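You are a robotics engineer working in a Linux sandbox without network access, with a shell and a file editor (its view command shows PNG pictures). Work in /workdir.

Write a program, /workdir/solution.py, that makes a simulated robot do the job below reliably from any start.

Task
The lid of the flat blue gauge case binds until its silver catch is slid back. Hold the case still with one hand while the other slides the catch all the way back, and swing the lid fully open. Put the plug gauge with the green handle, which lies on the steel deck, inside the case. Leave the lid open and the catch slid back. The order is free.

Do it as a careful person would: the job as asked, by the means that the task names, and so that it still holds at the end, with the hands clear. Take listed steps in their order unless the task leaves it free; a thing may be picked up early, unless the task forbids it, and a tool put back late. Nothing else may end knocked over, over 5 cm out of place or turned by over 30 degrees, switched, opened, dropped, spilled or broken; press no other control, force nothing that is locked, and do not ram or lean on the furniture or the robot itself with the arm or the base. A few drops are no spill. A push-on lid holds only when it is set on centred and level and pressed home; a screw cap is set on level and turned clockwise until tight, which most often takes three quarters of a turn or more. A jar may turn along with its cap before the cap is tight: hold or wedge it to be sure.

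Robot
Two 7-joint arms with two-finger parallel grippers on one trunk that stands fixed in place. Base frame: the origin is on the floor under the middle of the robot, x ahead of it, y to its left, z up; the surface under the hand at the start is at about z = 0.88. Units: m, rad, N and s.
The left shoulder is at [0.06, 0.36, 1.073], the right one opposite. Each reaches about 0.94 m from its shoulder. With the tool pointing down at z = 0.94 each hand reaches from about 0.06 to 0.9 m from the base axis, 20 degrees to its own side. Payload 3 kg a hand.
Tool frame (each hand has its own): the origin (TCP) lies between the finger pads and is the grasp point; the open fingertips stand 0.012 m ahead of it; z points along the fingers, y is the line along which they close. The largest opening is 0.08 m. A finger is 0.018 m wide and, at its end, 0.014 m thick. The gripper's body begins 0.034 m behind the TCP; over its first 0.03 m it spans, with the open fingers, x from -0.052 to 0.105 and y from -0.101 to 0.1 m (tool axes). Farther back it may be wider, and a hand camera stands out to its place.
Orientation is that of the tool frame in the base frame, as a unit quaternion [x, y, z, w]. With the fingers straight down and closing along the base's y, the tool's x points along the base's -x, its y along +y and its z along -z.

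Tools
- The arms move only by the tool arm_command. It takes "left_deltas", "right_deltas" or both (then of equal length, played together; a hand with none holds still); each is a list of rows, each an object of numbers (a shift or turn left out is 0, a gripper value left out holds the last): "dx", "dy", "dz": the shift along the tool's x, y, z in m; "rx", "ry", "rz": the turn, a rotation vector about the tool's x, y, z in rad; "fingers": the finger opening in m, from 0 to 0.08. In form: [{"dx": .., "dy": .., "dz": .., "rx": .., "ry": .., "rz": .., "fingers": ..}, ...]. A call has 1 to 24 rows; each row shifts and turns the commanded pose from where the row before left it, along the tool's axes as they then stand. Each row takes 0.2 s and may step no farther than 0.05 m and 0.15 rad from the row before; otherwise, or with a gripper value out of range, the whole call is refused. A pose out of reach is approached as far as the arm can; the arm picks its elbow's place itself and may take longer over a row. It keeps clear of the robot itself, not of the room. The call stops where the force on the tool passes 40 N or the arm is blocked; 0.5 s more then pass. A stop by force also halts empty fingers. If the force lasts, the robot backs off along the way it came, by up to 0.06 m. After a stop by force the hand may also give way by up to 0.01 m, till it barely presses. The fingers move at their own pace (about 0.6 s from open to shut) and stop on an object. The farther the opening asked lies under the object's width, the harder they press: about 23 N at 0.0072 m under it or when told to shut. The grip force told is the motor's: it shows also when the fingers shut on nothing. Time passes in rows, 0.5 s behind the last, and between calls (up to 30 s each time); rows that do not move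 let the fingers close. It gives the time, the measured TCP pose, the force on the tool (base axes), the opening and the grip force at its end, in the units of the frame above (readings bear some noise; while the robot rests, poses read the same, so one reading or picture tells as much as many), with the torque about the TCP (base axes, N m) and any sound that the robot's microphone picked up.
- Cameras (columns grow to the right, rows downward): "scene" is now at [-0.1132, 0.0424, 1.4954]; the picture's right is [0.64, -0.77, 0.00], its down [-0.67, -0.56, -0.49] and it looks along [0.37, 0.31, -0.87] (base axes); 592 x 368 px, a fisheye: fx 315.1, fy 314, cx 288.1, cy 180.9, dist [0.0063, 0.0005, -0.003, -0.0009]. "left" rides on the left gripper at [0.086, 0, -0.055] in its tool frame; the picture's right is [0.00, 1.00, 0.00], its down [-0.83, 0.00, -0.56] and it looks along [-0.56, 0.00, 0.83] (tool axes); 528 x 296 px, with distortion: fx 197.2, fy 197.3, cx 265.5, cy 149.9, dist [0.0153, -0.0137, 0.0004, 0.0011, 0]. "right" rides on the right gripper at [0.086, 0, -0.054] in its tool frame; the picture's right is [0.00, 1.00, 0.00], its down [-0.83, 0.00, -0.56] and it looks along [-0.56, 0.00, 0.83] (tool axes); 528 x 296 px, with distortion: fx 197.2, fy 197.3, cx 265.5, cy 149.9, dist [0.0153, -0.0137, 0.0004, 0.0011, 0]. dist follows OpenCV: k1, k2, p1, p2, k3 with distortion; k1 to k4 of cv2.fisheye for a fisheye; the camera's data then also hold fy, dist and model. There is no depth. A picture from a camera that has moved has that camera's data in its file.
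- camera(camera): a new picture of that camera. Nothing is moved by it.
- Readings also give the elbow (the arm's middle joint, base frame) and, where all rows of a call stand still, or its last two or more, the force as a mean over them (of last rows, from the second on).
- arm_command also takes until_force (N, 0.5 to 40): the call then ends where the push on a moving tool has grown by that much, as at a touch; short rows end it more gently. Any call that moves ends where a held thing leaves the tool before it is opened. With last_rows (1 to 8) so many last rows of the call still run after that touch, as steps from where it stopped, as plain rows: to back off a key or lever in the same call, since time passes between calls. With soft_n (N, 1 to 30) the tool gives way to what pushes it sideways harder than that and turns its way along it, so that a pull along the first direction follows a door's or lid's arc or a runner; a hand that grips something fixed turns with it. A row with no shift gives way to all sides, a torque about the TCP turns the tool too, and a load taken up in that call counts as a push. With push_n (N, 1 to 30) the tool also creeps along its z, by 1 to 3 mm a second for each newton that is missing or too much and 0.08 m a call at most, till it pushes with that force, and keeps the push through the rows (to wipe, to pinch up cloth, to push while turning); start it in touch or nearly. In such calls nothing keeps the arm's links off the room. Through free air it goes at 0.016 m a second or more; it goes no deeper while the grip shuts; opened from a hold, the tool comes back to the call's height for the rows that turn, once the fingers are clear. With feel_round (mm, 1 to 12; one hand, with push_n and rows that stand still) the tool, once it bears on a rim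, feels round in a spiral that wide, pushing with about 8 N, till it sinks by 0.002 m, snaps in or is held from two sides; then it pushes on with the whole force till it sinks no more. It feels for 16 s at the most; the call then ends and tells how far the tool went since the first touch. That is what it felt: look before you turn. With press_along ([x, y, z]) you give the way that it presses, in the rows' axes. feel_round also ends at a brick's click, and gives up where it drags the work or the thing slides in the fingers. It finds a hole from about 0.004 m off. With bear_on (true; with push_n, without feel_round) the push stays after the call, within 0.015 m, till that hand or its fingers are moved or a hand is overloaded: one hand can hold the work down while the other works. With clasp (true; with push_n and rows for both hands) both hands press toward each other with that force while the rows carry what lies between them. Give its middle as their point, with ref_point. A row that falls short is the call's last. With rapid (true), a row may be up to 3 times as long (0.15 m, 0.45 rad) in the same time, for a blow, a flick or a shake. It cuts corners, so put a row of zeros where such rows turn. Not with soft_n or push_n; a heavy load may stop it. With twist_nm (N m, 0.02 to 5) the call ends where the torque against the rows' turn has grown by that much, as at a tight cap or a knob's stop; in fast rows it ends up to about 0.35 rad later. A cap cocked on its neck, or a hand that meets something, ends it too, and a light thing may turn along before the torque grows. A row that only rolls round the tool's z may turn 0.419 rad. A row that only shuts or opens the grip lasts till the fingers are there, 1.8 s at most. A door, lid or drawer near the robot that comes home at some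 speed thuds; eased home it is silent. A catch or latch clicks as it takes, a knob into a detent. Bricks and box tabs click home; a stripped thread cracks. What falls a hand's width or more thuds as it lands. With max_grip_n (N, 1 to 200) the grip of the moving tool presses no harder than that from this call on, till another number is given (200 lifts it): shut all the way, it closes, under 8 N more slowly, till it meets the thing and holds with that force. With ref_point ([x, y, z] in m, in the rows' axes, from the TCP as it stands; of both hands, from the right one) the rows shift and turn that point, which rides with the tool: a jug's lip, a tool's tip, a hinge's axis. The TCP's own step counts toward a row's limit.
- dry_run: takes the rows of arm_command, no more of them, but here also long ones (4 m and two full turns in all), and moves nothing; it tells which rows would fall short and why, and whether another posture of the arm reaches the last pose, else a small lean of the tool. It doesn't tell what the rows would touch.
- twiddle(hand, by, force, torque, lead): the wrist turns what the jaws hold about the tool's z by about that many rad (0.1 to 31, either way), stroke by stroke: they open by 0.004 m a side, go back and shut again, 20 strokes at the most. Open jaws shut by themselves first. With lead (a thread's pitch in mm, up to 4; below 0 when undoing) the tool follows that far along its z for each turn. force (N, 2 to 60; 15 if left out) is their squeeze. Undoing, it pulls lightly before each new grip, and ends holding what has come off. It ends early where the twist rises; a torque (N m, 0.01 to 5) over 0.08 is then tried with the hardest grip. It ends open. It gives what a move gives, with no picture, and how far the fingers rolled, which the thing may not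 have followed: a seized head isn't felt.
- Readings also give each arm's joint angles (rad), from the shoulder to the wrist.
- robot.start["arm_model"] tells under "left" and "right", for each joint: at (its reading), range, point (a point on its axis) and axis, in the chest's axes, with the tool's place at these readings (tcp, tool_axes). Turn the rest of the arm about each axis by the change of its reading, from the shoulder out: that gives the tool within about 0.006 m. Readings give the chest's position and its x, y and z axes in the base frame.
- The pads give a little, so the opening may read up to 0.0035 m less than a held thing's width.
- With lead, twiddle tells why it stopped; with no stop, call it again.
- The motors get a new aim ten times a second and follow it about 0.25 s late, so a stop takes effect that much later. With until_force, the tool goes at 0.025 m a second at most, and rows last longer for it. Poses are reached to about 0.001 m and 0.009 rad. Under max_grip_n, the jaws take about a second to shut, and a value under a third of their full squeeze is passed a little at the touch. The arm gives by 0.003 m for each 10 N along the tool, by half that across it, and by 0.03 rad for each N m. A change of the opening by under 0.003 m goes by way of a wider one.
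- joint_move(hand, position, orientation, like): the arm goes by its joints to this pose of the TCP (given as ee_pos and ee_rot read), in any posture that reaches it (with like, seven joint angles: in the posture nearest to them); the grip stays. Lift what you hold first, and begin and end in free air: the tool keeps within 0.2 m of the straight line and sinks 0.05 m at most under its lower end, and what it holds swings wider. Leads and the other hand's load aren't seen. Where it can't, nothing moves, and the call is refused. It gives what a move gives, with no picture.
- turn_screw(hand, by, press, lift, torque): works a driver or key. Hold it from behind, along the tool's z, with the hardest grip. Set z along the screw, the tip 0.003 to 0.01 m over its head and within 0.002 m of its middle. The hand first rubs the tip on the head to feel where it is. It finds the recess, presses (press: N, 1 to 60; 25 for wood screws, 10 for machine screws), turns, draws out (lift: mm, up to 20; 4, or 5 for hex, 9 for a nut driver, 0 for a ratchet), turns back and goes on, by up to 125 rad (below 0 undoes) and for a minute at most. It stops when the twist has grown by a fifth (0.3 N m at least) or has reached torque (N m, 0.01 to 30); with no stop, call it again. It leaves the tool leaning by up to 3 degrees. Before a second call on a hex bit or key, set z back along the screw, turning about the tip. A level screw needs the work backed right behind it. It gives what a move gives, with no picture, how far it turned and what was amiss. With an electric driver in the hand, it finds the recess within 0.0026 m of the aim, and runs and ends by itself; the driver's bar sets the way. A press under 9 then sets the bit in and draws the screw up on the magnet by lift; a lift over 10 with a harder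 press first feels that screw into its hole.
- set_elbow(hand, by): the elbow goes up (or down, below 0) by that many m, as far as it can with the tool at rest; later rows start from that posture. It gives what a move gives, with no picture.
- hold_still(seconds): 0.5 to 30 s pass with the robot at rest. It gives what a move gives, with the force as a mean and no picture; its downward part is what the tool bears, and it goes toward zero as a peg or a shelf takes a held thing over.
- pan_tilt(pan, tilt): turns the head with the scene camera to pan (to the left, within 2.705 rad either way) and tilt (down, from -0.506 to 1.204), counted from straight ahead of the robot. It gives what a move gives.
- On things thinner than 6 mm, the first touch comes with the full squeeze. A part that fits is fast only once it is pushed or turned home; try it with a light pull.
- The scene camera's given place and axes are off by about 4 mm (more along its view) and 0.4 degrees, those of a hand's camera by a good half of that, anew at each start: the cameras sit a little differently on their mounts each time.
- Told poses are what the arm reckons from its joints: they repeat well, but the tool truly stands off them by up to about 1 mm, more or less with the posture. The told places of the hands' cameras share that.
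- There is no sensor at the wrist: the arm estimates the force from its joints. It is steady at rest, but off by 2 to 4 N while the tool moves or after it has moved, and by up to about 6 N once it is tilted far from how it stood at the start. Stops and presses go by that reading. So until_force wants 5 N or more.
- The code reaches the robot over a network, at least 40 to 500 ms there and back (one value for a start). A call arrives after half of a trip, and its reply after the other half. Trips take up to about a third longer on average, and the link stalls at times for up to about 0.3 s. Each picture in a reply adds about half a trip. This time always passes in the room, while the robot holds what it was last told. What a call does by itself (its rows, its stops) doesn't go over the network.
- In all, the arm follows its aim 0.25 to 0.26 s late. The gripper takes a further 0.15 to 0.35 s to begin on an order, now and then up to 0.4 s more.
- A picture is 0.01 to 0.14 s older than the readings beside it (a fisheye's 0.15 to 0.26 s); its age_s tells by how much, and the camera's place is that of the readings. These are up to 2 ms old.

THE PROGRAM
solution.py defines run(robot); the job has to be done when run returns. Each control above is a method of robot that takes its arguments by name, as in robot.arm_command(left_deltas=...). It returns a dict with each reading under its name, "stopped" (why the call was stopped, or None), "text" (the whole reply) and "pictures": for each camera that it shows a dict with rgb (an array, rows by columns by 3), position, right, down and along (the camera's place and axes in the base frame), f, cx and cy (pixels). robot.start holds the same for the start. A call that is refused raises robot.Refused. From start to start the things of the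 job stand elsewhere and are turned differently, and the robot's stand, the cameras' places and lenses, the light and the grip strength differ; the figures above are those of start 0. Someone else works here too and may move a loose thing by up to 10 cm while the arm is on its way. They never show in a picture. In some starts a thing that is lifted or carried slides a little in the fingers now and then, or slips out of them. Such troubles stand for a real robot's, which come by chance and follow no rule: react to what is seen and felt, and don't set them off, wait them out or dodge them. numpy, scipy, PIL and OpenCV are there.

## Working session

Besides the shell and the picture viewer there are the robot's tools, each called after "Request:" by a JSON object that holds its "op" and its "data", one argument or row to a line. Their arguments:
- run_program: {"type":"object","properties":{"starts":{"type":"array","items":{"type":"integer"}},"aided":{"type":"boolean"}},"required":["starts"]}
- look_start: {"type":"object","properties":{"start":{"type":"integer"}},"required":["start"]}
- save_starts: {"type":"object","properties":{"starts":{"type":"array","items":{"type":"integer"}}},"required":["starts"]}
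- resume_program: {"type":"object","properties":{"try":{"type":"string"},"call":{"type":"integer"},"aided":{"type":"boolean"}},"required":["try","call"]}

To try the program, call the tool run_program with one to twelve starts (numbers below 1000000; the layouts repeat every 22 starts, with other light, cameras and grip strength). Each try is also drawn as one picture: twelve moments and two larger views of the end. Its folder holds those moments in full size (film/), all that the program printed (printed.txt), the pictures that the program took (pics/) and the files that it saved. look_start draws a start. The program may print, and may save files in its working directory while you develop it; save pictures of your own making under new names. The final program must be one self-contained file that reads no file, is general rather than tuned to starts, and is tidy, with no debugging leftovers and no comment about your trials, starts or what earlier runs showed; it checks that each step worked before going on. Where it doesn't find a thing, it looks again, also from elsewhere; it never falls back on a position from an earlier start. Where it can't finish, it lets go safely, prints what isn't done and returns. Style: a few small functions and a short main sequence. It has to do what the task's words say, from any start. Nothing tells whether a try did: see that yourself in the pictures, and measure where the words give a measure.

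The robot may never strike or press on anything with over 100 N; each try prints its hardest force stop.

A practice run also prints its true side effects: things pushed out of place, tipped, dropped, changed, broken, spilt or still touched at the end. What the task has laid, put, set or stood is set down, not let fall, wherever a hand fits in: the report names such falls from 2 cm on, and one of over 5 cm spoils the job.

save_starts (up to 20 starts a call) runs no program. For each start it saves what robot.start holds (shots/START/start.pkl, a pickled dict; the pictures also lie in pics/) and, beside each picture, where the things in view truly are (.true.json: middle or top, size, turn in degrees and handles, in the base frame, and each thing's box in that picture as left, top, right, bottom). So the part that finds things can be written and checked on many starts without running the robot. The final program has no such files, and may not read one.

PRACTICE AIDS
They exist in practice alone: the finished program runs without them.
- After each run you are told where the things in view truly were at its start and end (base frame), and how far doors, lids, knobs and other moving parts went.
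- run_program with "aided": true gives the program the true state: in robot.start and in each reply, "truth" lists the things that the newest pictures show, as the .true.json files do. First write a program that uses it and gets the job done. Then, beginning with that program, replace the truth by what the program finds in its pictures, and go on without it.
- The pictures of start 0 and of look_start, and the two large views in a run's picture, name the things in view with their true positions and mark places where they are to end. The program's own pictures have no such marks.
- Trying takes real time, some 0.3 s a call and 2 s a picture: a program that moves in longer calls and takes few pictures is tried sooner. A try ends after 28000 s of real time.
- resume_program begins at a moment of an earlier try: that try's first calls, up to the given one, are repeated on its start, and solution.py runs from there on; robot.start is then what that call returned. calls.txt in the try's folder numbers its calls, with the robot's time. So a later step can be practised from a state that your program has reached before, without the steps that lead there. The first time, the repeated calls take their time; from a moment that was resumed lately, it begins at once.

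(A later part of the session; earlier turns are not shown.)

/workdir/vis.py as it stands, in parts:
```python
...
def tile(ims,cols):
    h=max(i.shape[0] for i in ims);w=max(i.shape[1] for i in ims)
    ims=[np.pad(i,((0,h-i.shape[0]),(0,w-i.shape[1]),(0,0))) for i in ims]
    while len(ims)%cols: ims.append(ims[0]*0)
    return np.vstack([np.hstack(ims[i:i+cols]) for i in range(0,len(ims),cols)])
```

View /workdir/pics/v.png

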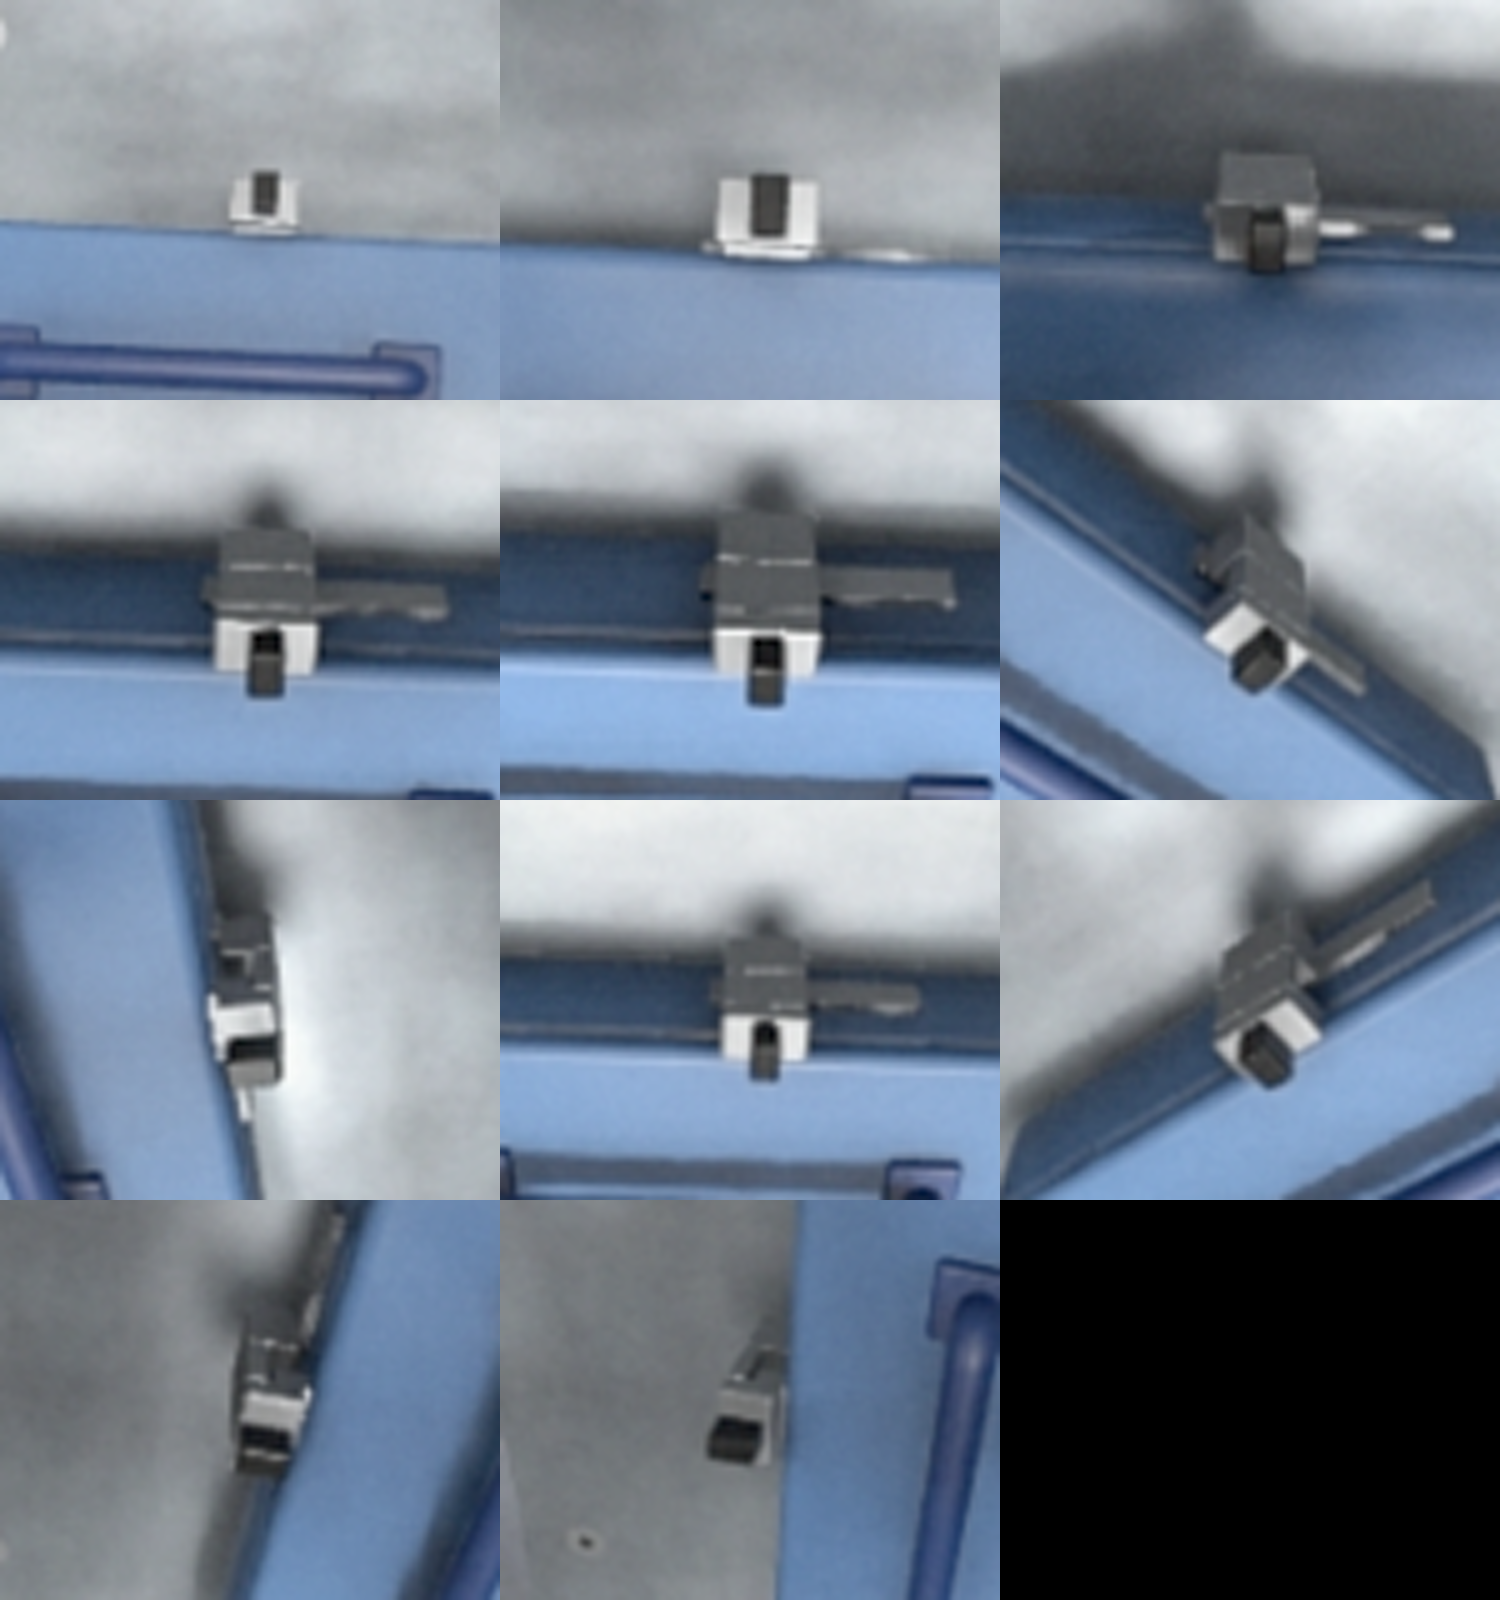

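View /workdir/pics/v2.png

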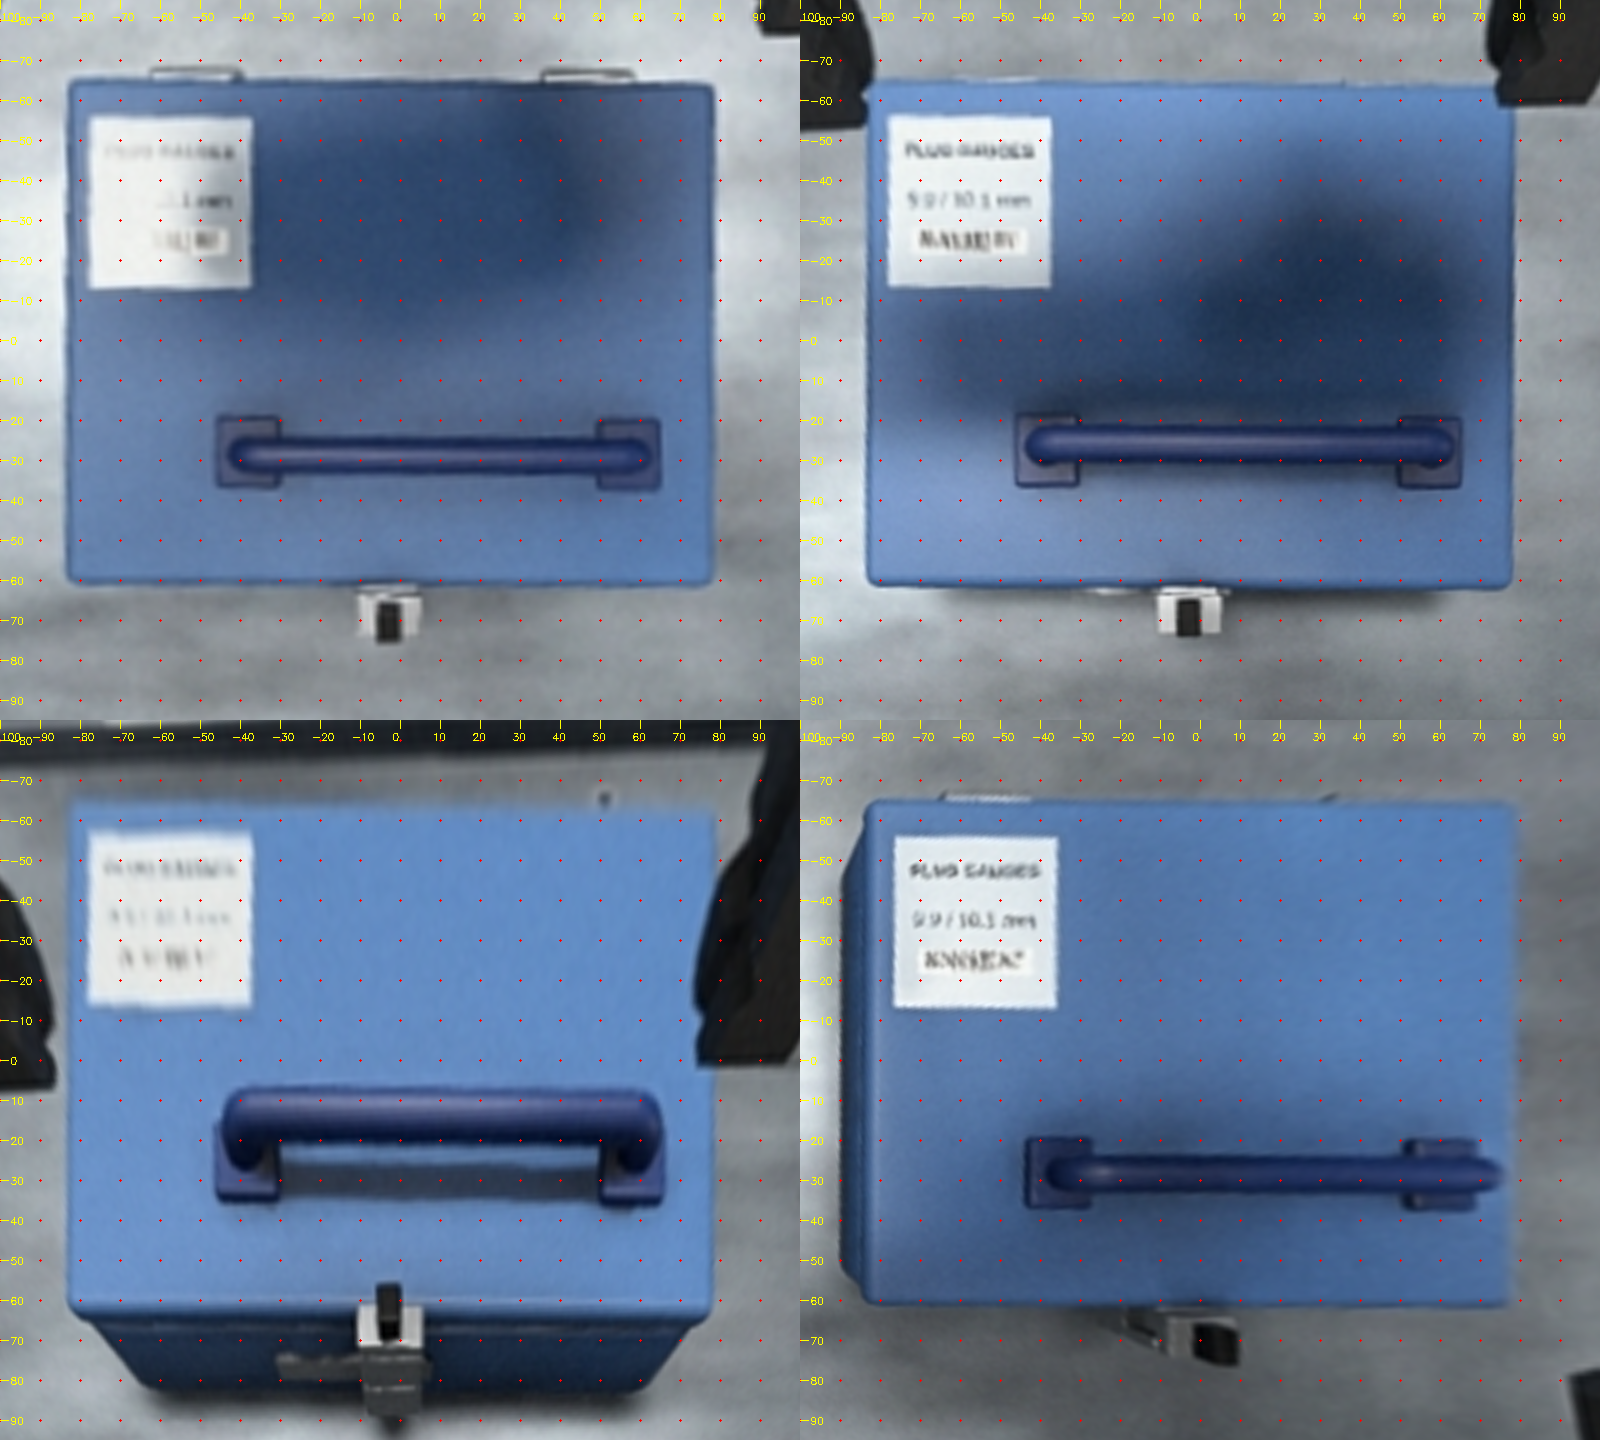

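```bash
cd /workdir; cat > lib.py <<'E'
import numpy as np, pickle, os, sys
from scipy.spatial.transform import Rotation as Rot
np.set_printoptions(precision=4,suppress=True,linewidth=160)
D=np.diag([-1.,1,-1])
def rot(ax,a): 
    ax=np.array(ax,float); return Rot.from_rotvec(ax/np.linalg.norm(ax)*a).as_matrix()
Z=np.array([0,0,1.])
def tool(z,y):
    z=np.array(z,float);z/=np.linalg.norm(z);y=np.array(y,float);y=y-z*(y@z);y/=np.linalg.norm(y)
    return np.column_stack([np.cross(y,z),y,z])
def rows(p0,R0,p1,R1,f=None,step=0.04,turn=0.14):
    rv=Rot.from_matrix(R0.T@R1).as_rotvec()
    n=int(max(1,np.ceil(np.linalg.norm(p1-p0)/step),np.ceil(np.linalg.norm(rv)/turn)))
    out=[];R=R0
    for i in range(n):
        d=R.T@(p1-p0)/n
        row=dict(zip(['dx','dy','dz','rx','ry','rz'],map(float,[*d,*(rv/n)])))
        if f is not None: row['fingers']=f
        out.append(row);R=R@Rot.from_rotvec(rv/n).as_matrix()
    return out
class Bot:
    def __init__(s,robot):
        s.robot=robot;s.r=robot.start;s.pics=[];s.T={};s.upd(s.r)
    def upd(s,r):
        if 'left_ee_pos' in r: s.r=r
        for t in r.get('truth',[]): s.T[t['name']]=t
        return r
    def pose(s,h): return np.array(s.r[h+'_ee_pos']), Rot.from_quat(s.r[h+'_ee_rot']).as_matrix()
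    def cmd(s,h,rr,**kw):
        for i in range(0,len(rr),24):
            r=s.upd(s.robot.arm_command(**{h+'_deltas':rr[i:i+24]},**kw))
            if r['stopped']: break
        return r
    def log(s,h,tag=''):
        r=s.r
        print(tag,h,'t',r['time_s'],r[h+'_ee_pos'],'F',r[h+'_force'],'w',r[h+'_gripper_width'],r[h+'_grasp_force'],'stop',r['stopped'],[l for l in r['text'].split('\n') if 'sound' in l or 'heard' in l or 'short' in l])
    def go(s,h,p,R=None,f=None,step=0.04,tag='',**kw):
        p0,R0=s.pose(h)
        s.cmd(h,rows(p0,R0,np.array(p),R0 if R is None else R,f,step),**kw)
        s.log(h,f'{tag} err {1000*(s.pose(h)[0]-p)}')
    def path(s,h,poses,step=0.04,tag='',**kw):
        p0,R0=s.pose(h);rr=[]
        for p,R in poses:
            rr+=rows(p0,R0,p,R,None,step);p0,R0=p,R
        s.cmd(h,rr,**kw);s.log(h,f'{tag} err {1000*(s.pose(h)[0]-p)}')
    def grip(s,h,f,**kw):
        s.cmd(h,[{'fingers':f}],**kw);s.log(h,'grip')
    def cam(s,c):
        q=s.upd(s.robot.camera(camera=c));s.pics.append(q['pictures'][c]);return q['pictures'][c]
    def state(s,c='scene'):
        s.cam(c);T=s.T
        print('   TRUTH',T['blue gauge case']['centre'],T['blue gauge case']['yaw'],T['blue gauge case']['tilt'],'catch',T['gauge case catch']['now'],'lid',T['gauge case lid']['now'])
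    def case(s):
        l=s.T['gauge case lid'];c=np.array(s.T['blue gauge case']['centre']);c[2]=0
        k=np.array(s.T['gauge case catch']['centre'])-np.array(l['pivot'])
        yaw=np.radians(s.T['blue gauge case']['yaw'])
        F=rot(Z,yaw)
        return c,F
    def save(s): pickle.dump(s.pics,open('views.pkl','wb'))
E
cat > solution.py <<'E'
import sys; sys.path.insert(0,'/workdir')
from lib import *
def run(robot):
    b=Bot(robot)
    b.upd(robot.pan_tilt(pan=-0.1,tilt=0.85))
    c,F=b.case();X,Y=F[:,0],F[:,1]
    P=lambda x,y,z:c+F@np.array([x,y,z])
    # catch hand: camera outward
    Rc=tool(-Z-0.15*X,-Y)
    print(Rc)
    b.go('right',P(0.074,0.0,0.97),Rc,0.04)
    b.cmd('right',[{}]);b.log('right','zero')
    b.cmd('right',[{'dz':0.001}]);b.log('right','1mm')
    b.cmd('right',[{'dz':0.001}]);b.log('right','1mm')
    b.go('right',P(0.074,0.0,0.932),Rc,0.04)
    b.grip('right',0.0)
    b.state('right')
    for i in range(4):
        b.go('right',P(0.074,-0.003*(i+1),0.932),Rc)
        b.state('right')
    b.grip('right',0.04)
    b.go('right',P(0.074,0.0,1.0),Rc)
    print(robot.dry_run(left_deltas=rows(*b.pose('left'),P(-0.04,-0.05,0.93),D)))
    print(robot.dry_run(left_deltas=rows(*b.pose('left'),np.array([0.9,-0.5,0.93]),D,step=4,turn=4)))
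    b.save()
E
```

```text
(no output)
```

Request:
{"op": "run_program", "data": {
  "starts": [20],
  "aided": true
}}

```text
start 20: the program ran to its end; ended at 18 s after 20 calls; force stops 0; side effects: none; picture: runs/004_start20/film.png
truly, at the start (base frame, m): blue gauge case middle [0.444, -0.129, 0.894], turned 178.0 degrees; gauge case catch middle [0.374, -0.126, 0.905], slid to 0.0 (shut 0.0, open 0.022); gauge case lid middle [0.443, -0.13, 0.913], turned to -0.0 degrees (shut 0.0, open 105.0); green plug gauge middle [0.47, 0.136, 0.887], turned -138.0 degrees; empty graphite tray middle [0.718, -0.22, 0.883], turned -180.0 degrees
truly, at the end (base frame, m): blue gauge case middle [0.446, -0.129, 0.894], turned 178.0 degrees; gauge case catch middle [0.376, -0.115, 0.905], slid to 0.0115 (shut 0.0, open 0.022); gauge case lid middle [0.444, -0.13, 0.913], turned to -0.0 degrees (shut 0.0, open 105.0); green plug gauge middle [0.47, 0.136, 0.887], turned -138.0 degrees; empty graphite tray middle [0.718, -0.22, 0.883], turned -180.0 degrees
truly, parts that move: gauge case catch slides from 0 (shut) to 22 (open) mm: 0 at the start, 0 to 11.5 on the way, 11.5 at the end; gauge case lid turns from 0 (shut) to 105 (open) degrees: -0 at the start, -0 to -0 on the way, -0 at the end
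m and 0.0 rad; no clear posture reaches the last pose from here; it does with the tool turned by [0.0, 0.262, 0.0] rad about the base axes)', 'truth': [{'name': 'blue gauge case', 'centre': [0.446, -0.129, 0.894], 'size': [0.13, 0.164, 0.028], 'yaw': 178.0, 'tilt': 0, 'foot_top_z': [0.88, 0.908]}, {'name': 'gauge case catch', 'centre': [0.376, -0.115, 0.905], 'handles': [[0.377, -0.115, 0.923]], 'moves': 'slides', 'axis': [0.04, 1.0, 0.0], 'now': 0.0115, 'shut_open': [0.0, 0.022]}, {'name': 'gauge case lid', 'centre': [0.444, -0.13, 0.913], 'handles': [[0.416, -0.14, 0.928]], 'moves': 'turns', 'axis': [0.04, 1.0, 0.0], 'pivot': [0.511, -0.132, 0.908], 'now': -0.0, 'shut_open': [0.0, 105.0]}, {'name': 'green plug gauge', 'centre': [0.47, 0.136, 0.887], 'size': [0.013, 0.08, 0.015], 'yaw': -138.0, 'tilt': 0, 'foot_top_z': [0.88, 0.895]}, {'name': 'red plug gauge', 'centre': [0.418, -0.128, 0.89], 'size': [0.013, 0.08, 0.015], 'yaw': 178.0, 'tilt': 30, 'foot_top_z': [0.881, 0.9]}, {'name': 'empty graphite tray', 'centre': [0.718, -0.22, 0.883], 'size': [0.17, 0.245, 0.006], 'yaw': -180.0, 'tilt': 0, 'foot_top_z': [0.88, 0.886]}], 'pictures': {}}
{'stopped': None, 'text': 'left hand would fall short: row 1 (row 1: the arm is stretched; short by 0.48 m and 0.0 rad; no clear posture reaches the last pose from here)', 'left hand would fall short': 'row 1 (row 1: the arm is stretched; short by 0.48 m and 0.0 rad; no clear posture reaches the last pose from here)', 'truth': [{'name': 'blue gauge case', 'centre': [0.446, -0.129, 0.894], 'size': [0.13, 0.164, 0.028], 'yaw': 178.0, 'tilt': 0, 'foot_top_z': [0.88, 0.908]}, {'name': 'gauge case catch', 'centre': [0.376, -0.115, 0.905], 'handles': [[0.377, -0.115, 0.923]], 'moves': 'slides', 'axis': [0.04, 1.0, 0.0], 'now': 0.0115, 'shut_open':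 [0.0, 0.022]}, {'name': 'gauge case lid', 'centre': [0.444, -0.13, 0.913], 'handles': [[0.416, -0.14, 0.928]], 'moves': 'turns', 'axis': [0.04, 1.0, 0.0], 'pivot': [0.511, -0.132, 0.908], 'now': -0.0, 'shut_open': [0.0, 105.0]}, {'name': 'green plug gauge', 'centre': [0.47, 0.136, 0.887], 'size': [0.013, 0.08, 0.015], 'yaw': -138.0, 'tilt': 0, 'foot_top_z': [0.88, 0.895]}, {'name': 'red plug gauge', 'centre': [0.418, -0.128, 0.89], 'size': [0.013, 0.08, 0.015], 'yaw': 178.0, 'tilt': 30, 'foot_top_z': [0.881, 0.9]}, {'name': 'empty graphite tray', 'centre': [0.718, -0.22, 0.883], 'size': [0.17, 0.245, 0.006], 'yaw': -180.0, 'tilt': 0, 'foot_top_z': [0.88, 0.886]}], 'pictures': {}}
```

```bash
cd /workdir; cat $(ls -d runs/* | tail -1)/printed.txt
```

```text
[[-0.9883  0.0349  0.1483]
 [ 0.0345  0.9994 -0.0052]
 [-0.1483 -0.     -0.9889]]
 err [-0.8451  0.0174 -0.2   ] right t 3.7 [0.3692, -0.1264, 0.9698] F [-2.4, 0.9, 3.3] w 0.0399 0.0 stop None []
zero right t 4.7 [0.3693, -0.1264, 0.9697] F [-2.4, -0.1, 1.5] w 0.0399 0.0 stop None []
1mm right t 5.6 [0.3692, -0.1263, 0.9688] F [-1.5, -0.9, 1.0] w 0.0399 0.0 stop None []
1mm right t 6.5 [0.3704, -0.1264, 0.9676] F [-1.6, 0.6, 1.1] w 0.0399 0.1 stop None []
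 err [-0.9451 -0.0826  0.9   ] right t 7.6 [0.3691, -0.1265, 0.9329] F [-2.2, 1.1, 1.2] w 0.0399 0.1 stop None []
grip right t 9.1 [0.3688, -0.1264, 0.9329] F [-3.3, 0.8, 0.7] w 0.005 37.2 stop None []
   TRUTH [0.444, -0.13, 0.894] 178.0 0 catch 0.0006 lid -0.0
 err [ 0.6502 -0.0807  0.9   ] right t 10.4 [0.3708, -0.1235, 0.9329] F [-2.7, -0.5, 3.9] w 0.005 36.6 stop None []
   TRUTH [0.446, -0.129, 0.894] 178.0 0 catch 0.0026 lid -0.0
 err [ 0.6455 -0.3789  0.6   ] right t 11.7 [0.3709, -0.1208, 0.9326] F [0.7, -1.5, 5.0] w 0.005 36.8 stop None []
   TRUTH [0.446, -0.129, 0.894] 178.0 0 catch 0.0052 lid -0.0
 err [0.7408 0.9229 0.7   ] right t 13.0 [0.3711, -0.1165, 0.9327] F [-0.8, -1.5, 7.0] w 0.005 36.8 stop None []
   TRUTH [0.446, -0.129, 0.894] 178.0 0 catch 0.0098 lid -0.0
 err [ 0.7361 -0.0753  0.6   ] right t 14.3 [0.3712, -0.1145, 0.9326] F [-0.2, 0.2, 9.5] w 0.005 36.9 stop None []
   TRUTH [0.446, -0.129, 0.894] 178.0 0 catch 0.0115 lid -0.0
grip right t 16.4 [0.371, -0.1146, 0.9326] F [-3.2, 1.2, 1.4] w 0.0403 0.1 stop None []
 err [-1.8451  0.0174 -3.6   ] right t 17.5 [0.3682, -0.1264, 0.9964] F [-1.4, 0.3, 1.2] w 0.0403 0.0 stop None []
{'stopped': None, 'text': 'left hand would fall short: row 10 (row 10: the arm would meet the other arm; short by 0.006 m and 0.0 rad; no clear posture reaches the last pose from here; it does with the tool turned by [0.0, 0.262, 0.0] rad about the base axes)', 'left hand would fall short': 'row 10 (row 10: the arm would meet the other arm; short by 0.006 m and 0.0 rad; no clear posture reaches the last pose from here; it does with the tool turned by [0.0, 0.262, 0.0] rad about the base axes)', 'truth': [{'name': 'blue gauge case', 'centre': [0.446, -0.129, 0.894], 'size': [0.13, 0.164, 0.028], 'yaw': 178.0, 'tilt': 0, 'foot_top_z':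 [0.88, 0.908]}, {'name': 'gauge case catch', 'centre': [0.376, -0.115, 0.905], 'handles': [[0.377, -0.115, 0.923]], 'moves': 'slides', 'axis': [0.04, 1.0, 0.0], 'now': 0.0115, 'shut_open': [0.0, 0.022]}, {'name': 'gauge case lid', 'centre': [0.444, -0.13, 0.913], 'handles': [[0.416, -0.14, 0.928]], 'moves': 'turns', 'axis': [0.04, 1.0, 0.0], 'pivot': [0.511, -0.132, 0.908], 'now': -0.0, 'shut_open': [0.0, 105.0]}, {'name': 'green plug gauge', 'centre': [0.47, 0.136, 0.887], 'size': [0.013, 0.08, 0.015], 'yaw': -138.0, 'tilt': 0, 'foot_top_z': [0.88, 0.895]}, {'name': 'red plug gauge', 'centre': [0.418, -0.128, 0.89], 'size': [0.013, 0.08, 0.015], 'yaw': 178.0, 'tilt': 30, 'foot_top_z': [0.881, 0.9]}, {'name': 'empty graphite tray', 'centre': [0.718, -0.22, 0.883], 'size': [0.17, 0.245, 0.006], 'yaw': -180.0, 'tilt': 0, 'foot_top_z': [0.88, 0.886]}], 'pictures': {}}
{'stopped': None, 'text': 'left hand would fall short: row 1 (row 1: the arm is stretched; short by 0.48 m and 0.0 rad; no clear posture reaches the last pose from here)', 'left hand would fall short': 'row 1 (row 1: the arm is stretched; short by 0.48 m and 0.0 rad; no clear posture reaches the last pose from here)', 'truth': [{'name': 'blue gauge case', 'centre': [0.446, -0.129, 0.894], 'size': [0.13, 0.164, 0.028], 'yaw': 178.0, 'tilt': 0, 'foot_top_z': [0.88, 0.908]}, {'name': 'gauge case catch', 'centre': [0.376, -0.115, 0.905], 'handles': [[0.377, -0.115, 0.923]], 'moves': 'slides', 'axis': [0.04, 1.0, 0.0], 'now': 0.0115, 'shut_open': [0.0, 0.022]}, {'name': 'gauge case lid', 'centre': [0.444, -0.13, 0.913], 'handles': [[0.416, -0.14, 0.928]], 'moves': 'turns', 'axis': [0.04, 1.0, 0.0], 'pivot': [0.511, -0.132, 0.908], 'now': -0.0, 'shut_open': [0.0, 105.0]}, {'name': 'green plug gauge', 'centre': [0.47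, 0.136, 0.887], 'size': [0.013, 0.08, 0.015], 'yaw': -138.0, 'tilt': 0, 'foot_top_z': [0.88, 0.895]}, {'name': 'red plug gauge', 'centre': [0.418, -0.128, 0.89], 'size': [0.013, 0.08, 0.015], 'yaw': 178.0, 'tilt': 30, 'foot_top_z': [0.881, 0.9]}, {'name': 'empty graphite tray', 'centre': [0.718, -0.22, 0.883], 'size': [0.17, 0.245, 0.006], 'yaw': -180.0, 'tilt': 0, 'foot_top_z': [0.88, 0.886]}], 'pictures': {}}
```

```bash
cd /workdir; cat > solution.py <<'E'
import sys; sys.path.insert(0,'/workdir')
from lib import *
def run(robot):
    b=Bot(robot)
    b.upd(robot.pan_tilt(pan=-0.1,tilt=0.85))
    c,F=b.case();X,Y=F[:,0],F[:,1]
    P=lambda x,y,z:c+F@np.array([x,y,z])
    Rc=tool(-Z-0.1*X,-Y)
    b.go('right',P(0.071,0.0,0.97),Rc,0.03)
    b.go('right',P(0.071,0.0,0.933),Rc,0.03)
    b.go('right',P(0.071,-0.036,0.933),Rc,step=0.005,until_force=6)
    b.state('right')
    b.go('right',P(0.071,-0.022,0.933),Rc)
    b.go('right',P(0.071,-0.022,1.0),Rc)
    b.state('right')
    c,F=b.case();X,Y=F[:,0],F[:,1]
    H=P(-0.065,0,0.908)
    def onlid(a,p): return H+rot(-Y,a)@(p-H)
    R0=tool(-Z,X)
    if R0[1,0]>0: R0=tool(-Z,-X)
    b.go('right',P(0.029,0.012,0.97),R0,0.035)
    bar=P(0.029,0.012,0.929)
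    b.go('right',bar+0.004*Z,R0)
    b.grip('right',0.0)
    b.state('right')
    def hand(a):
        R=rot(-Y,a*0.6)@R0
        return onlid(a,bar)-0.004*R[:,2],R
    for a0,a1 in ((0,15),(15,30),(30,45)):
        b.path('right',[hand(np.radians(a)) for a in np.arange(a0+5,a1+1,5)])
        b.state('right');b.cam('scene')
    b.grip('right',0.03)
    b.state('scene')
    b.upd(robot.hold_still(seconds=3));b.state('scene')
    p,R=b.pose('right')
    b.go('right',p-0.06*R[:,2])
    b.state('scene')
    b.save()
E
cat > sh.py <<'E'
import sys,glob,pickle,cv2
from vis import tile
d=sorted(glob.glob('runs/*'))[-1] if len(sys.argv)<2 or sys.argv[1]=='-' else glob.glob('runs/%03d*'%int(sys.argv[1]))[0]
P=pickle.load(open(d+'/views.pkl','rb'))
idx=eval(sys.argv[2]) if len(sys.argv)>2 else range(len(P))
ims=[]
for i in idx:
    im=P[i]['rgb'][:,:,::-1].copy();cv2.putText(im,str(i),(5,20),0,0.7,(0,255,255),2);ims.append(im)
cv2.imwrite('pics/v.png',tile(ims,int(sys.argv[3]) if len(sys.argv)>3 else 3))
E
```

```text
(no output)
```

Request:
{"op": "run_program", "data": {
  "starts": [20],
  "aided": true
}}

```text
start 20: the program ran to its end; ended at 29 s after 27 calls; force stops 0; side effects: none; picture: runs/005_start20/film.png
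truly, at the start (base frame, m): blue gauge case middle [0.444, -0.129, 0.894], turned 178.0 degrees; gauge case catch middle [0.374, -0.126, 0.905], slid to 0.0 (shut 0.0, open 0.022); gauge case lid middle [0.443, -0.13, 0.913], turned to -0.0 degrees (shut 0.0, open 105.0); green plug gauge middle [0.47, 0.136, 0.887], turned -138.0 degrees; empty graphite tray middle [0.718, -0.22, 0.883], turned -180.0 degrees
truly, at the end (base frame, m): blue gauge case middle [0.457, -0.132, 0.894], turned 179.0 degrees; gauge case catch middle [0.387, -0.116, 0.905], slid to 0.0138 (shut 0.0, open 0.022); gauge case lid middle [0.456, -0.133, 0.913], turned to -0.0 degrees (shut 0.0, open 105.0); green plug gauge middle [0.47, 0.136, 0.887], turned -138.0 degrees; empty graphite tray middle [0.718, -0.22, 0.883], turned -180.0 degrees
truly, parts that move: gauge case catch slides from 0 (shut) to 22 (open) mm: 0 at the start, 0 to 14.5 on the way, 13.8 at the end; gauge case lid turns from 0 (shut) to 105 (open) degrees: -0 at the start, -0 to 0.2 on the way, -0 at the end
 err [-0.3433  0.0221 -0.6   ] right t 3.9 [0.3727, -0.1265, 0.9694] F [-2.1, 1.0, 1.4] w 0.0304 0.0 stop None []
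 err [-0.0433  0.4221  0.4   ] right t 5.1 [0.373, -0.1261, 0.9334] F [-2.3, -0.1, 0.8] w 0.0304 0.2 stop None []
 err [ 0.2004 -0.7559 -0.5   ] right t 7.4 [0.3745, -0.0913, 0.9325] F [-2.4, -1.5, 2.0] w 0.0304 0.6 stop None []
   TRUTH [0.444, -0.124, 0.894] 175.0 0 catch 0.0145 lid -0.0
 err [-0.711   0.4355  0.5   ] right t 8.7 [0.3731, -0.1041, 0.9335] F [-2.7, -0.3, 0.2] w 0.0304 0.1 stop None []
 err [ 0.689  -0.8645  0.3   ] right t 10.0 [0.3745, -0.1054, 1.0003] F [-2.9, 0.1, 1.0] w 0.0304 0.1 stop None []
   TRUTH [0.444, -0.124, 0.894] 175.0 0 catch 0.0145 lid -0.0
 err [ 0.0355  0.6268 -0.7   ] right t 13.3 [0.4141, -0.1328, 0.9693] F [-2.6, 0.9, 1.5] w 0.0353 0.0 stop None []
 err [-0.3645 -0.5732  0.4   ] right t 14.2 [0.4137, -0.134, 0.9334] F [-2.2, 0.2, 1.8] w 0.0353 0.1 stop None []
grip right t 15.6 [0.414, -0.1341, 0.9334] F [-1.8, -0.1, 1.8] w 0.0083 37.2 stop None []
   TRUTH [0.444, -0.124, 0.894] 175.0 0 catch 0.0145 lid -0.0
 err [ 0.3069  0.2342 -0.7642] right t 17.2 [0.4236, -0.134, 0.9558] F [-1.6, -0.6, -0.5] w 0.0083 36.8 stop None []
   TRUTH [0.447, -0.124, 0.912] 175.0 9 catch 0.0145 lid 0.2
 err [ 0.0984 -0.6527  0.4092] right t 19.3 [0.4384, -0.1362, 0.9774] F [-1.7, 0.5, -0.8] w 0.0083 36.9 stop None []
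   TRUTH [0.455, -0.125, 0.931] 175.0 18 catch 0.0145 lid 0.2
 err [-0.6935  0.7789  0.1187] right t 21.3 [0.4574, -0.1365, 0.993] F [-1.2, 0.9, -2.5] w 0.0083 37.5 stop None []
   TRUTH [0.467, -0.125, 0.944] 175.0 26 catch 0.0145 lid 0.2
grip right t 23.4 [0.4573, -0.1366, 0.9932] F [-0.4, -0.4, 0.0] w 0.0304 0.0 stop None []
   TRUTH [0.457, -0.132, 0.894] 179.0 0 catch 0.0138 lid -0.0
   TRUTH [0.457, -0.132, 0.894] 179.0 0 catch 0.0138 lid -0.0
 err [ 0.4469 -0.6214 -0.119 ] right t 28.9 [0.4845, -0.1392, 1.0466] F [-1.5, -0.8, -0.6] w 0.0304 0.1 stop None []
   TRUTH [0.457, -0.132, 0.894] 179.0 0 catch 0.0138 lid -0.0
```

```bash
cd /workdir; cat $(ls -d runs/* | tail -1)/printed.txt; python3 sh.py - "range(2,11)"
```

```text
 err [-0.3433  0.0221 -0.6   ] right t 3.9 [0.3727, -0.1265, 0.9694] F [-2.1, 1.0, 1.4] w 0.0304 0.0 stop None []
 err [-0.0433  0.4221  0.4   ] right t 5.1 [0.373, -0.1261, 0.9334] F [-2.3, -0.1, 0.8] w 0.0304 0.2 stop None []
 err [ 0.2004 -0.7559 -0.5   ] right t 7.4 [0.3745, -0.0913, 0.9325] F [-2.4, -1.5, 2.0] w 0.0304 0.6 stop None []
   TRUTH [0.444, -0.124, 0.894] 175.0 0 catch 0.0145 lid -0.0
 err [-0.711   0.4355  0.5   ] right t 8.7 [0.3731, -0.1041, 0.9335] F [-2.7, -0.3, 0.2] w 0.0304 0.1 stop None []
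 err [ 0.689  -0.8645  0.3   ] right t 10.0 [0.3745, -0.1054, 1.0003] F [-2.9, 0.1, 1.0] w 0.0304 0.1 stop None []
   TRUTH [0.444, -0.124, 0.894] 175.0 0 catch 0.0145 lid -0.0
 err [ 0.0355  0.6268 -0.7   ] right t 13.3 [0.4141, -0.1328, 0.9693] F [-2.6, 0.9, 1.5] w 0.0353 0.0 stop None []
 err [-0.3645 -0.5732  0.4   ] right t 14.2 [0.4137, -0.134, 0.9334] F [-2.2, 0.2, 1.8] w 0.0353 0.1 stop None []
grip right t 15.6 [0.414, -0.1341, 0.9334] F [-1.8, -0.1, 1.8] w 0.0083 37.2 stop None []
   TRUTH [0.444, -0.124, 0.894] 175.0 0 catch 0.0145 lid -0.0
 err [ 0.3069  0.2342 -0.7642] right t 17.2 [0.4236, -0.134, 0.9558] F [-1.6, -0.6, -0.5] w 0.0083 36.8 stop None []
   TRUTH [0.447, -0.124, 0.912] 175.0 9 catch 0.0145 lid 0.2
 err [ 0.0984 -0.6527  0.4092] right t 19.3 [0.4384, -0.1362, 0.9774] F [-1.7, 0.5, -0.8] w 0.0083 36.9 stop None []
   TRUTH [0.455, -0.125, 0.931] 175.0 18 catch 0.0145 lid 0.2
 err [-0.6935  0.7789  0.1187] right t 21.3 [0.4574, -0.1365, 0.993] F [-1.2, 0.9, -2.5] w 0.0083 37.5 stop None []
   TRUTH [0.467, -0.125, 0.944] 175.0 26 catch 0.0145 lid 0.2
grip right t 23.4 [0.4573, -0.1366, 0.9932] F [-0.4, -0.4, 0.0] w 0.0304 0.0 stop None []
   TRUTH [0.457, -0.132, 0.894] 179.0 0 catch 0.0138 lid -0.0
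   TRUTH [0.457, -0.132, 0.894] 179.0 0 catch 0.0138 lid -0.0
 err [ 0.4469 -0.6214 -0.119 ] right t 28.9 [0.4845, -0.1392, 1.0466] F [-1.5, -0.8, -0.6] w 0.0304 0.1 stop None []
   TRUTH [0.457, -0.132, 0.894] 179.0 0 catch 0.0138 lid -0.0
```

View /workdir/pics/v.png

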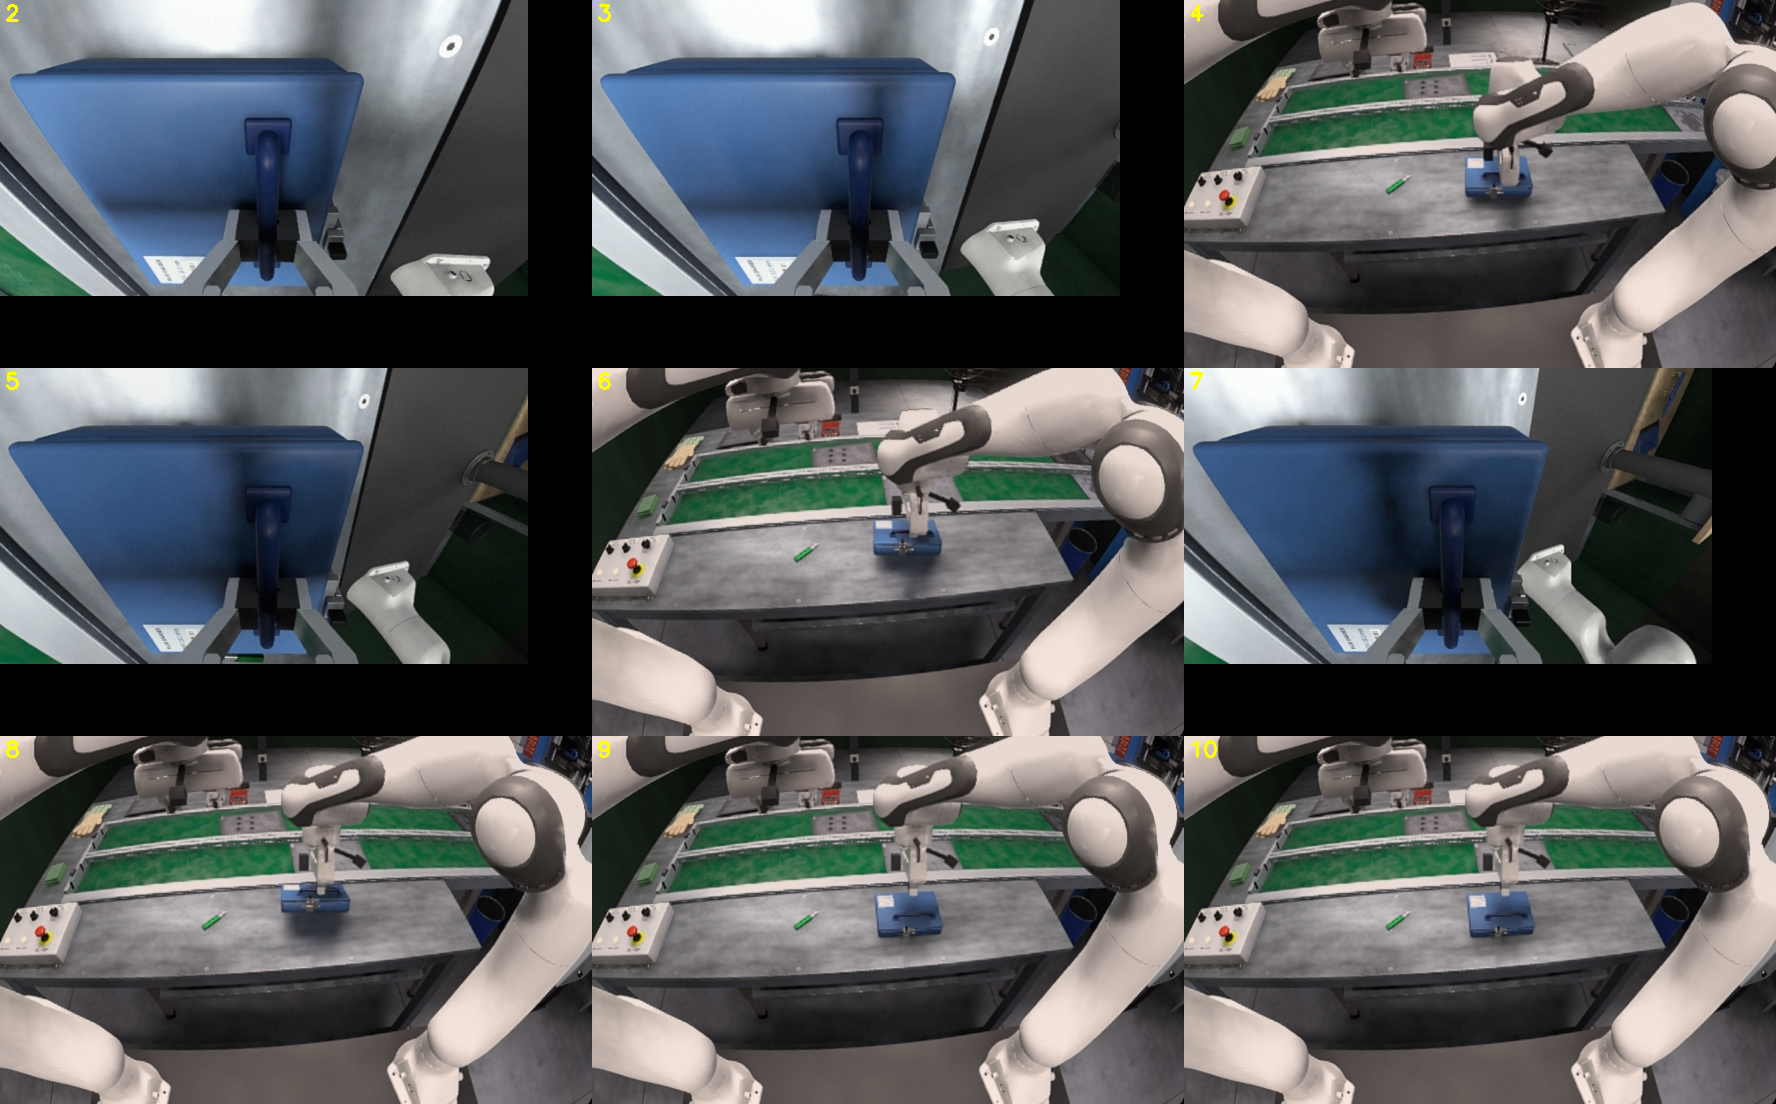

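```bash
cd /workdir; cat > solution.py <<'E'
import sys; sys.path.insert(0,'/workdir')
from lib import *
def run(robot):
    b=Bot(robot)
    b.upd(robot.pan_tilt(pan=-0.1,tilt=0.85))
    c,F=b.case();X,Y=F[:,0],F[:,1]
    P=lambda x,y,z:c+F@np.array([x,y,z])
    Rh=tool(-Z+0.35*Y+0.1*X,-X)
    print(Rh)
    b.go('left',P(-0.02,-0.06,0.99),Rh,0.0)
    b.go('left',P(-0.02,-0.06,0.94),Rh,0.0)
    b.go('left',P(-0.02,-0.06,0.92),Rh,step=0.005,until_force=6)
    b.cmd('left',[{}]*5,push_n=15,bear_on=True,press_along=list(Rh.T@-Z));b.log('left','bear')
    print(b.r['text'])
    Rc=tool(-Z-0.35*X-0.2*Y,-Y)
    b.go('right',P(0.074,0.0,1.0),Rc,0.03)
    b.go('right',P(0.074,0.0,0.931),Rc,0.03)
    b.cam('scene');b.cam('left')
    for y in (-0.014,-0.02,-0.026,-0.032,-0.036,-0.040):
        b.go('right',P(0.074,y,0.931),Rc,step=0.005,until_force=12)
        b.log('left')
        b.state('right')
    b.go('right',P(0.074,-0.022,0.933),Rc)
    b.go('right',P(0.074,-0.022,1.0),Rc)
    b.state('right')
    b.go('left',P(-0.02,-0.06,0.99),Rh)
    b.go('left',P(-0.02,-0.4,1.1),Rh)
    c,F=b.case();X,Y=F[:,0],F[:,1]
    H=P(-0.065,0,0.908)
    def onlid(a,p): return H+rot(-Y,a)@(p-H)
    R0=tool(-Z,X)
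    if R0[1,0]>0: R0=tool(-Z,-X)
    b.go('right',P(0.029,0.012,0.97),R0,0.035)
    bar=P(0.029,0.012,0.929)
    b.go('right',bar+0.004*Z,R0)
    b.grip('right',0.0)
    b.state('right')
    def hand(a):
        R=rot(-Y,a*0.6)@R0
        return onlid(a,bar)-0.004*R[:,2],R
    for a0,a1 in ((0,15),(15,30),(30,45)):
        b.path('right',[hand(np.radians(a)) for a in np.arange(a0+5,a1+1,5)])
        b.state('right');b.cam('scene')
    b.grip('right',0.03)
    b.state('scene')
    b.upd(robot.hold_still(seconds=3));b.state('scene')
    p,R=b.pose('right')
    b.go('right',p-0.06*R[:,2])
    b.state('scene')
    b.save()
E
```

```text
(no output)
```

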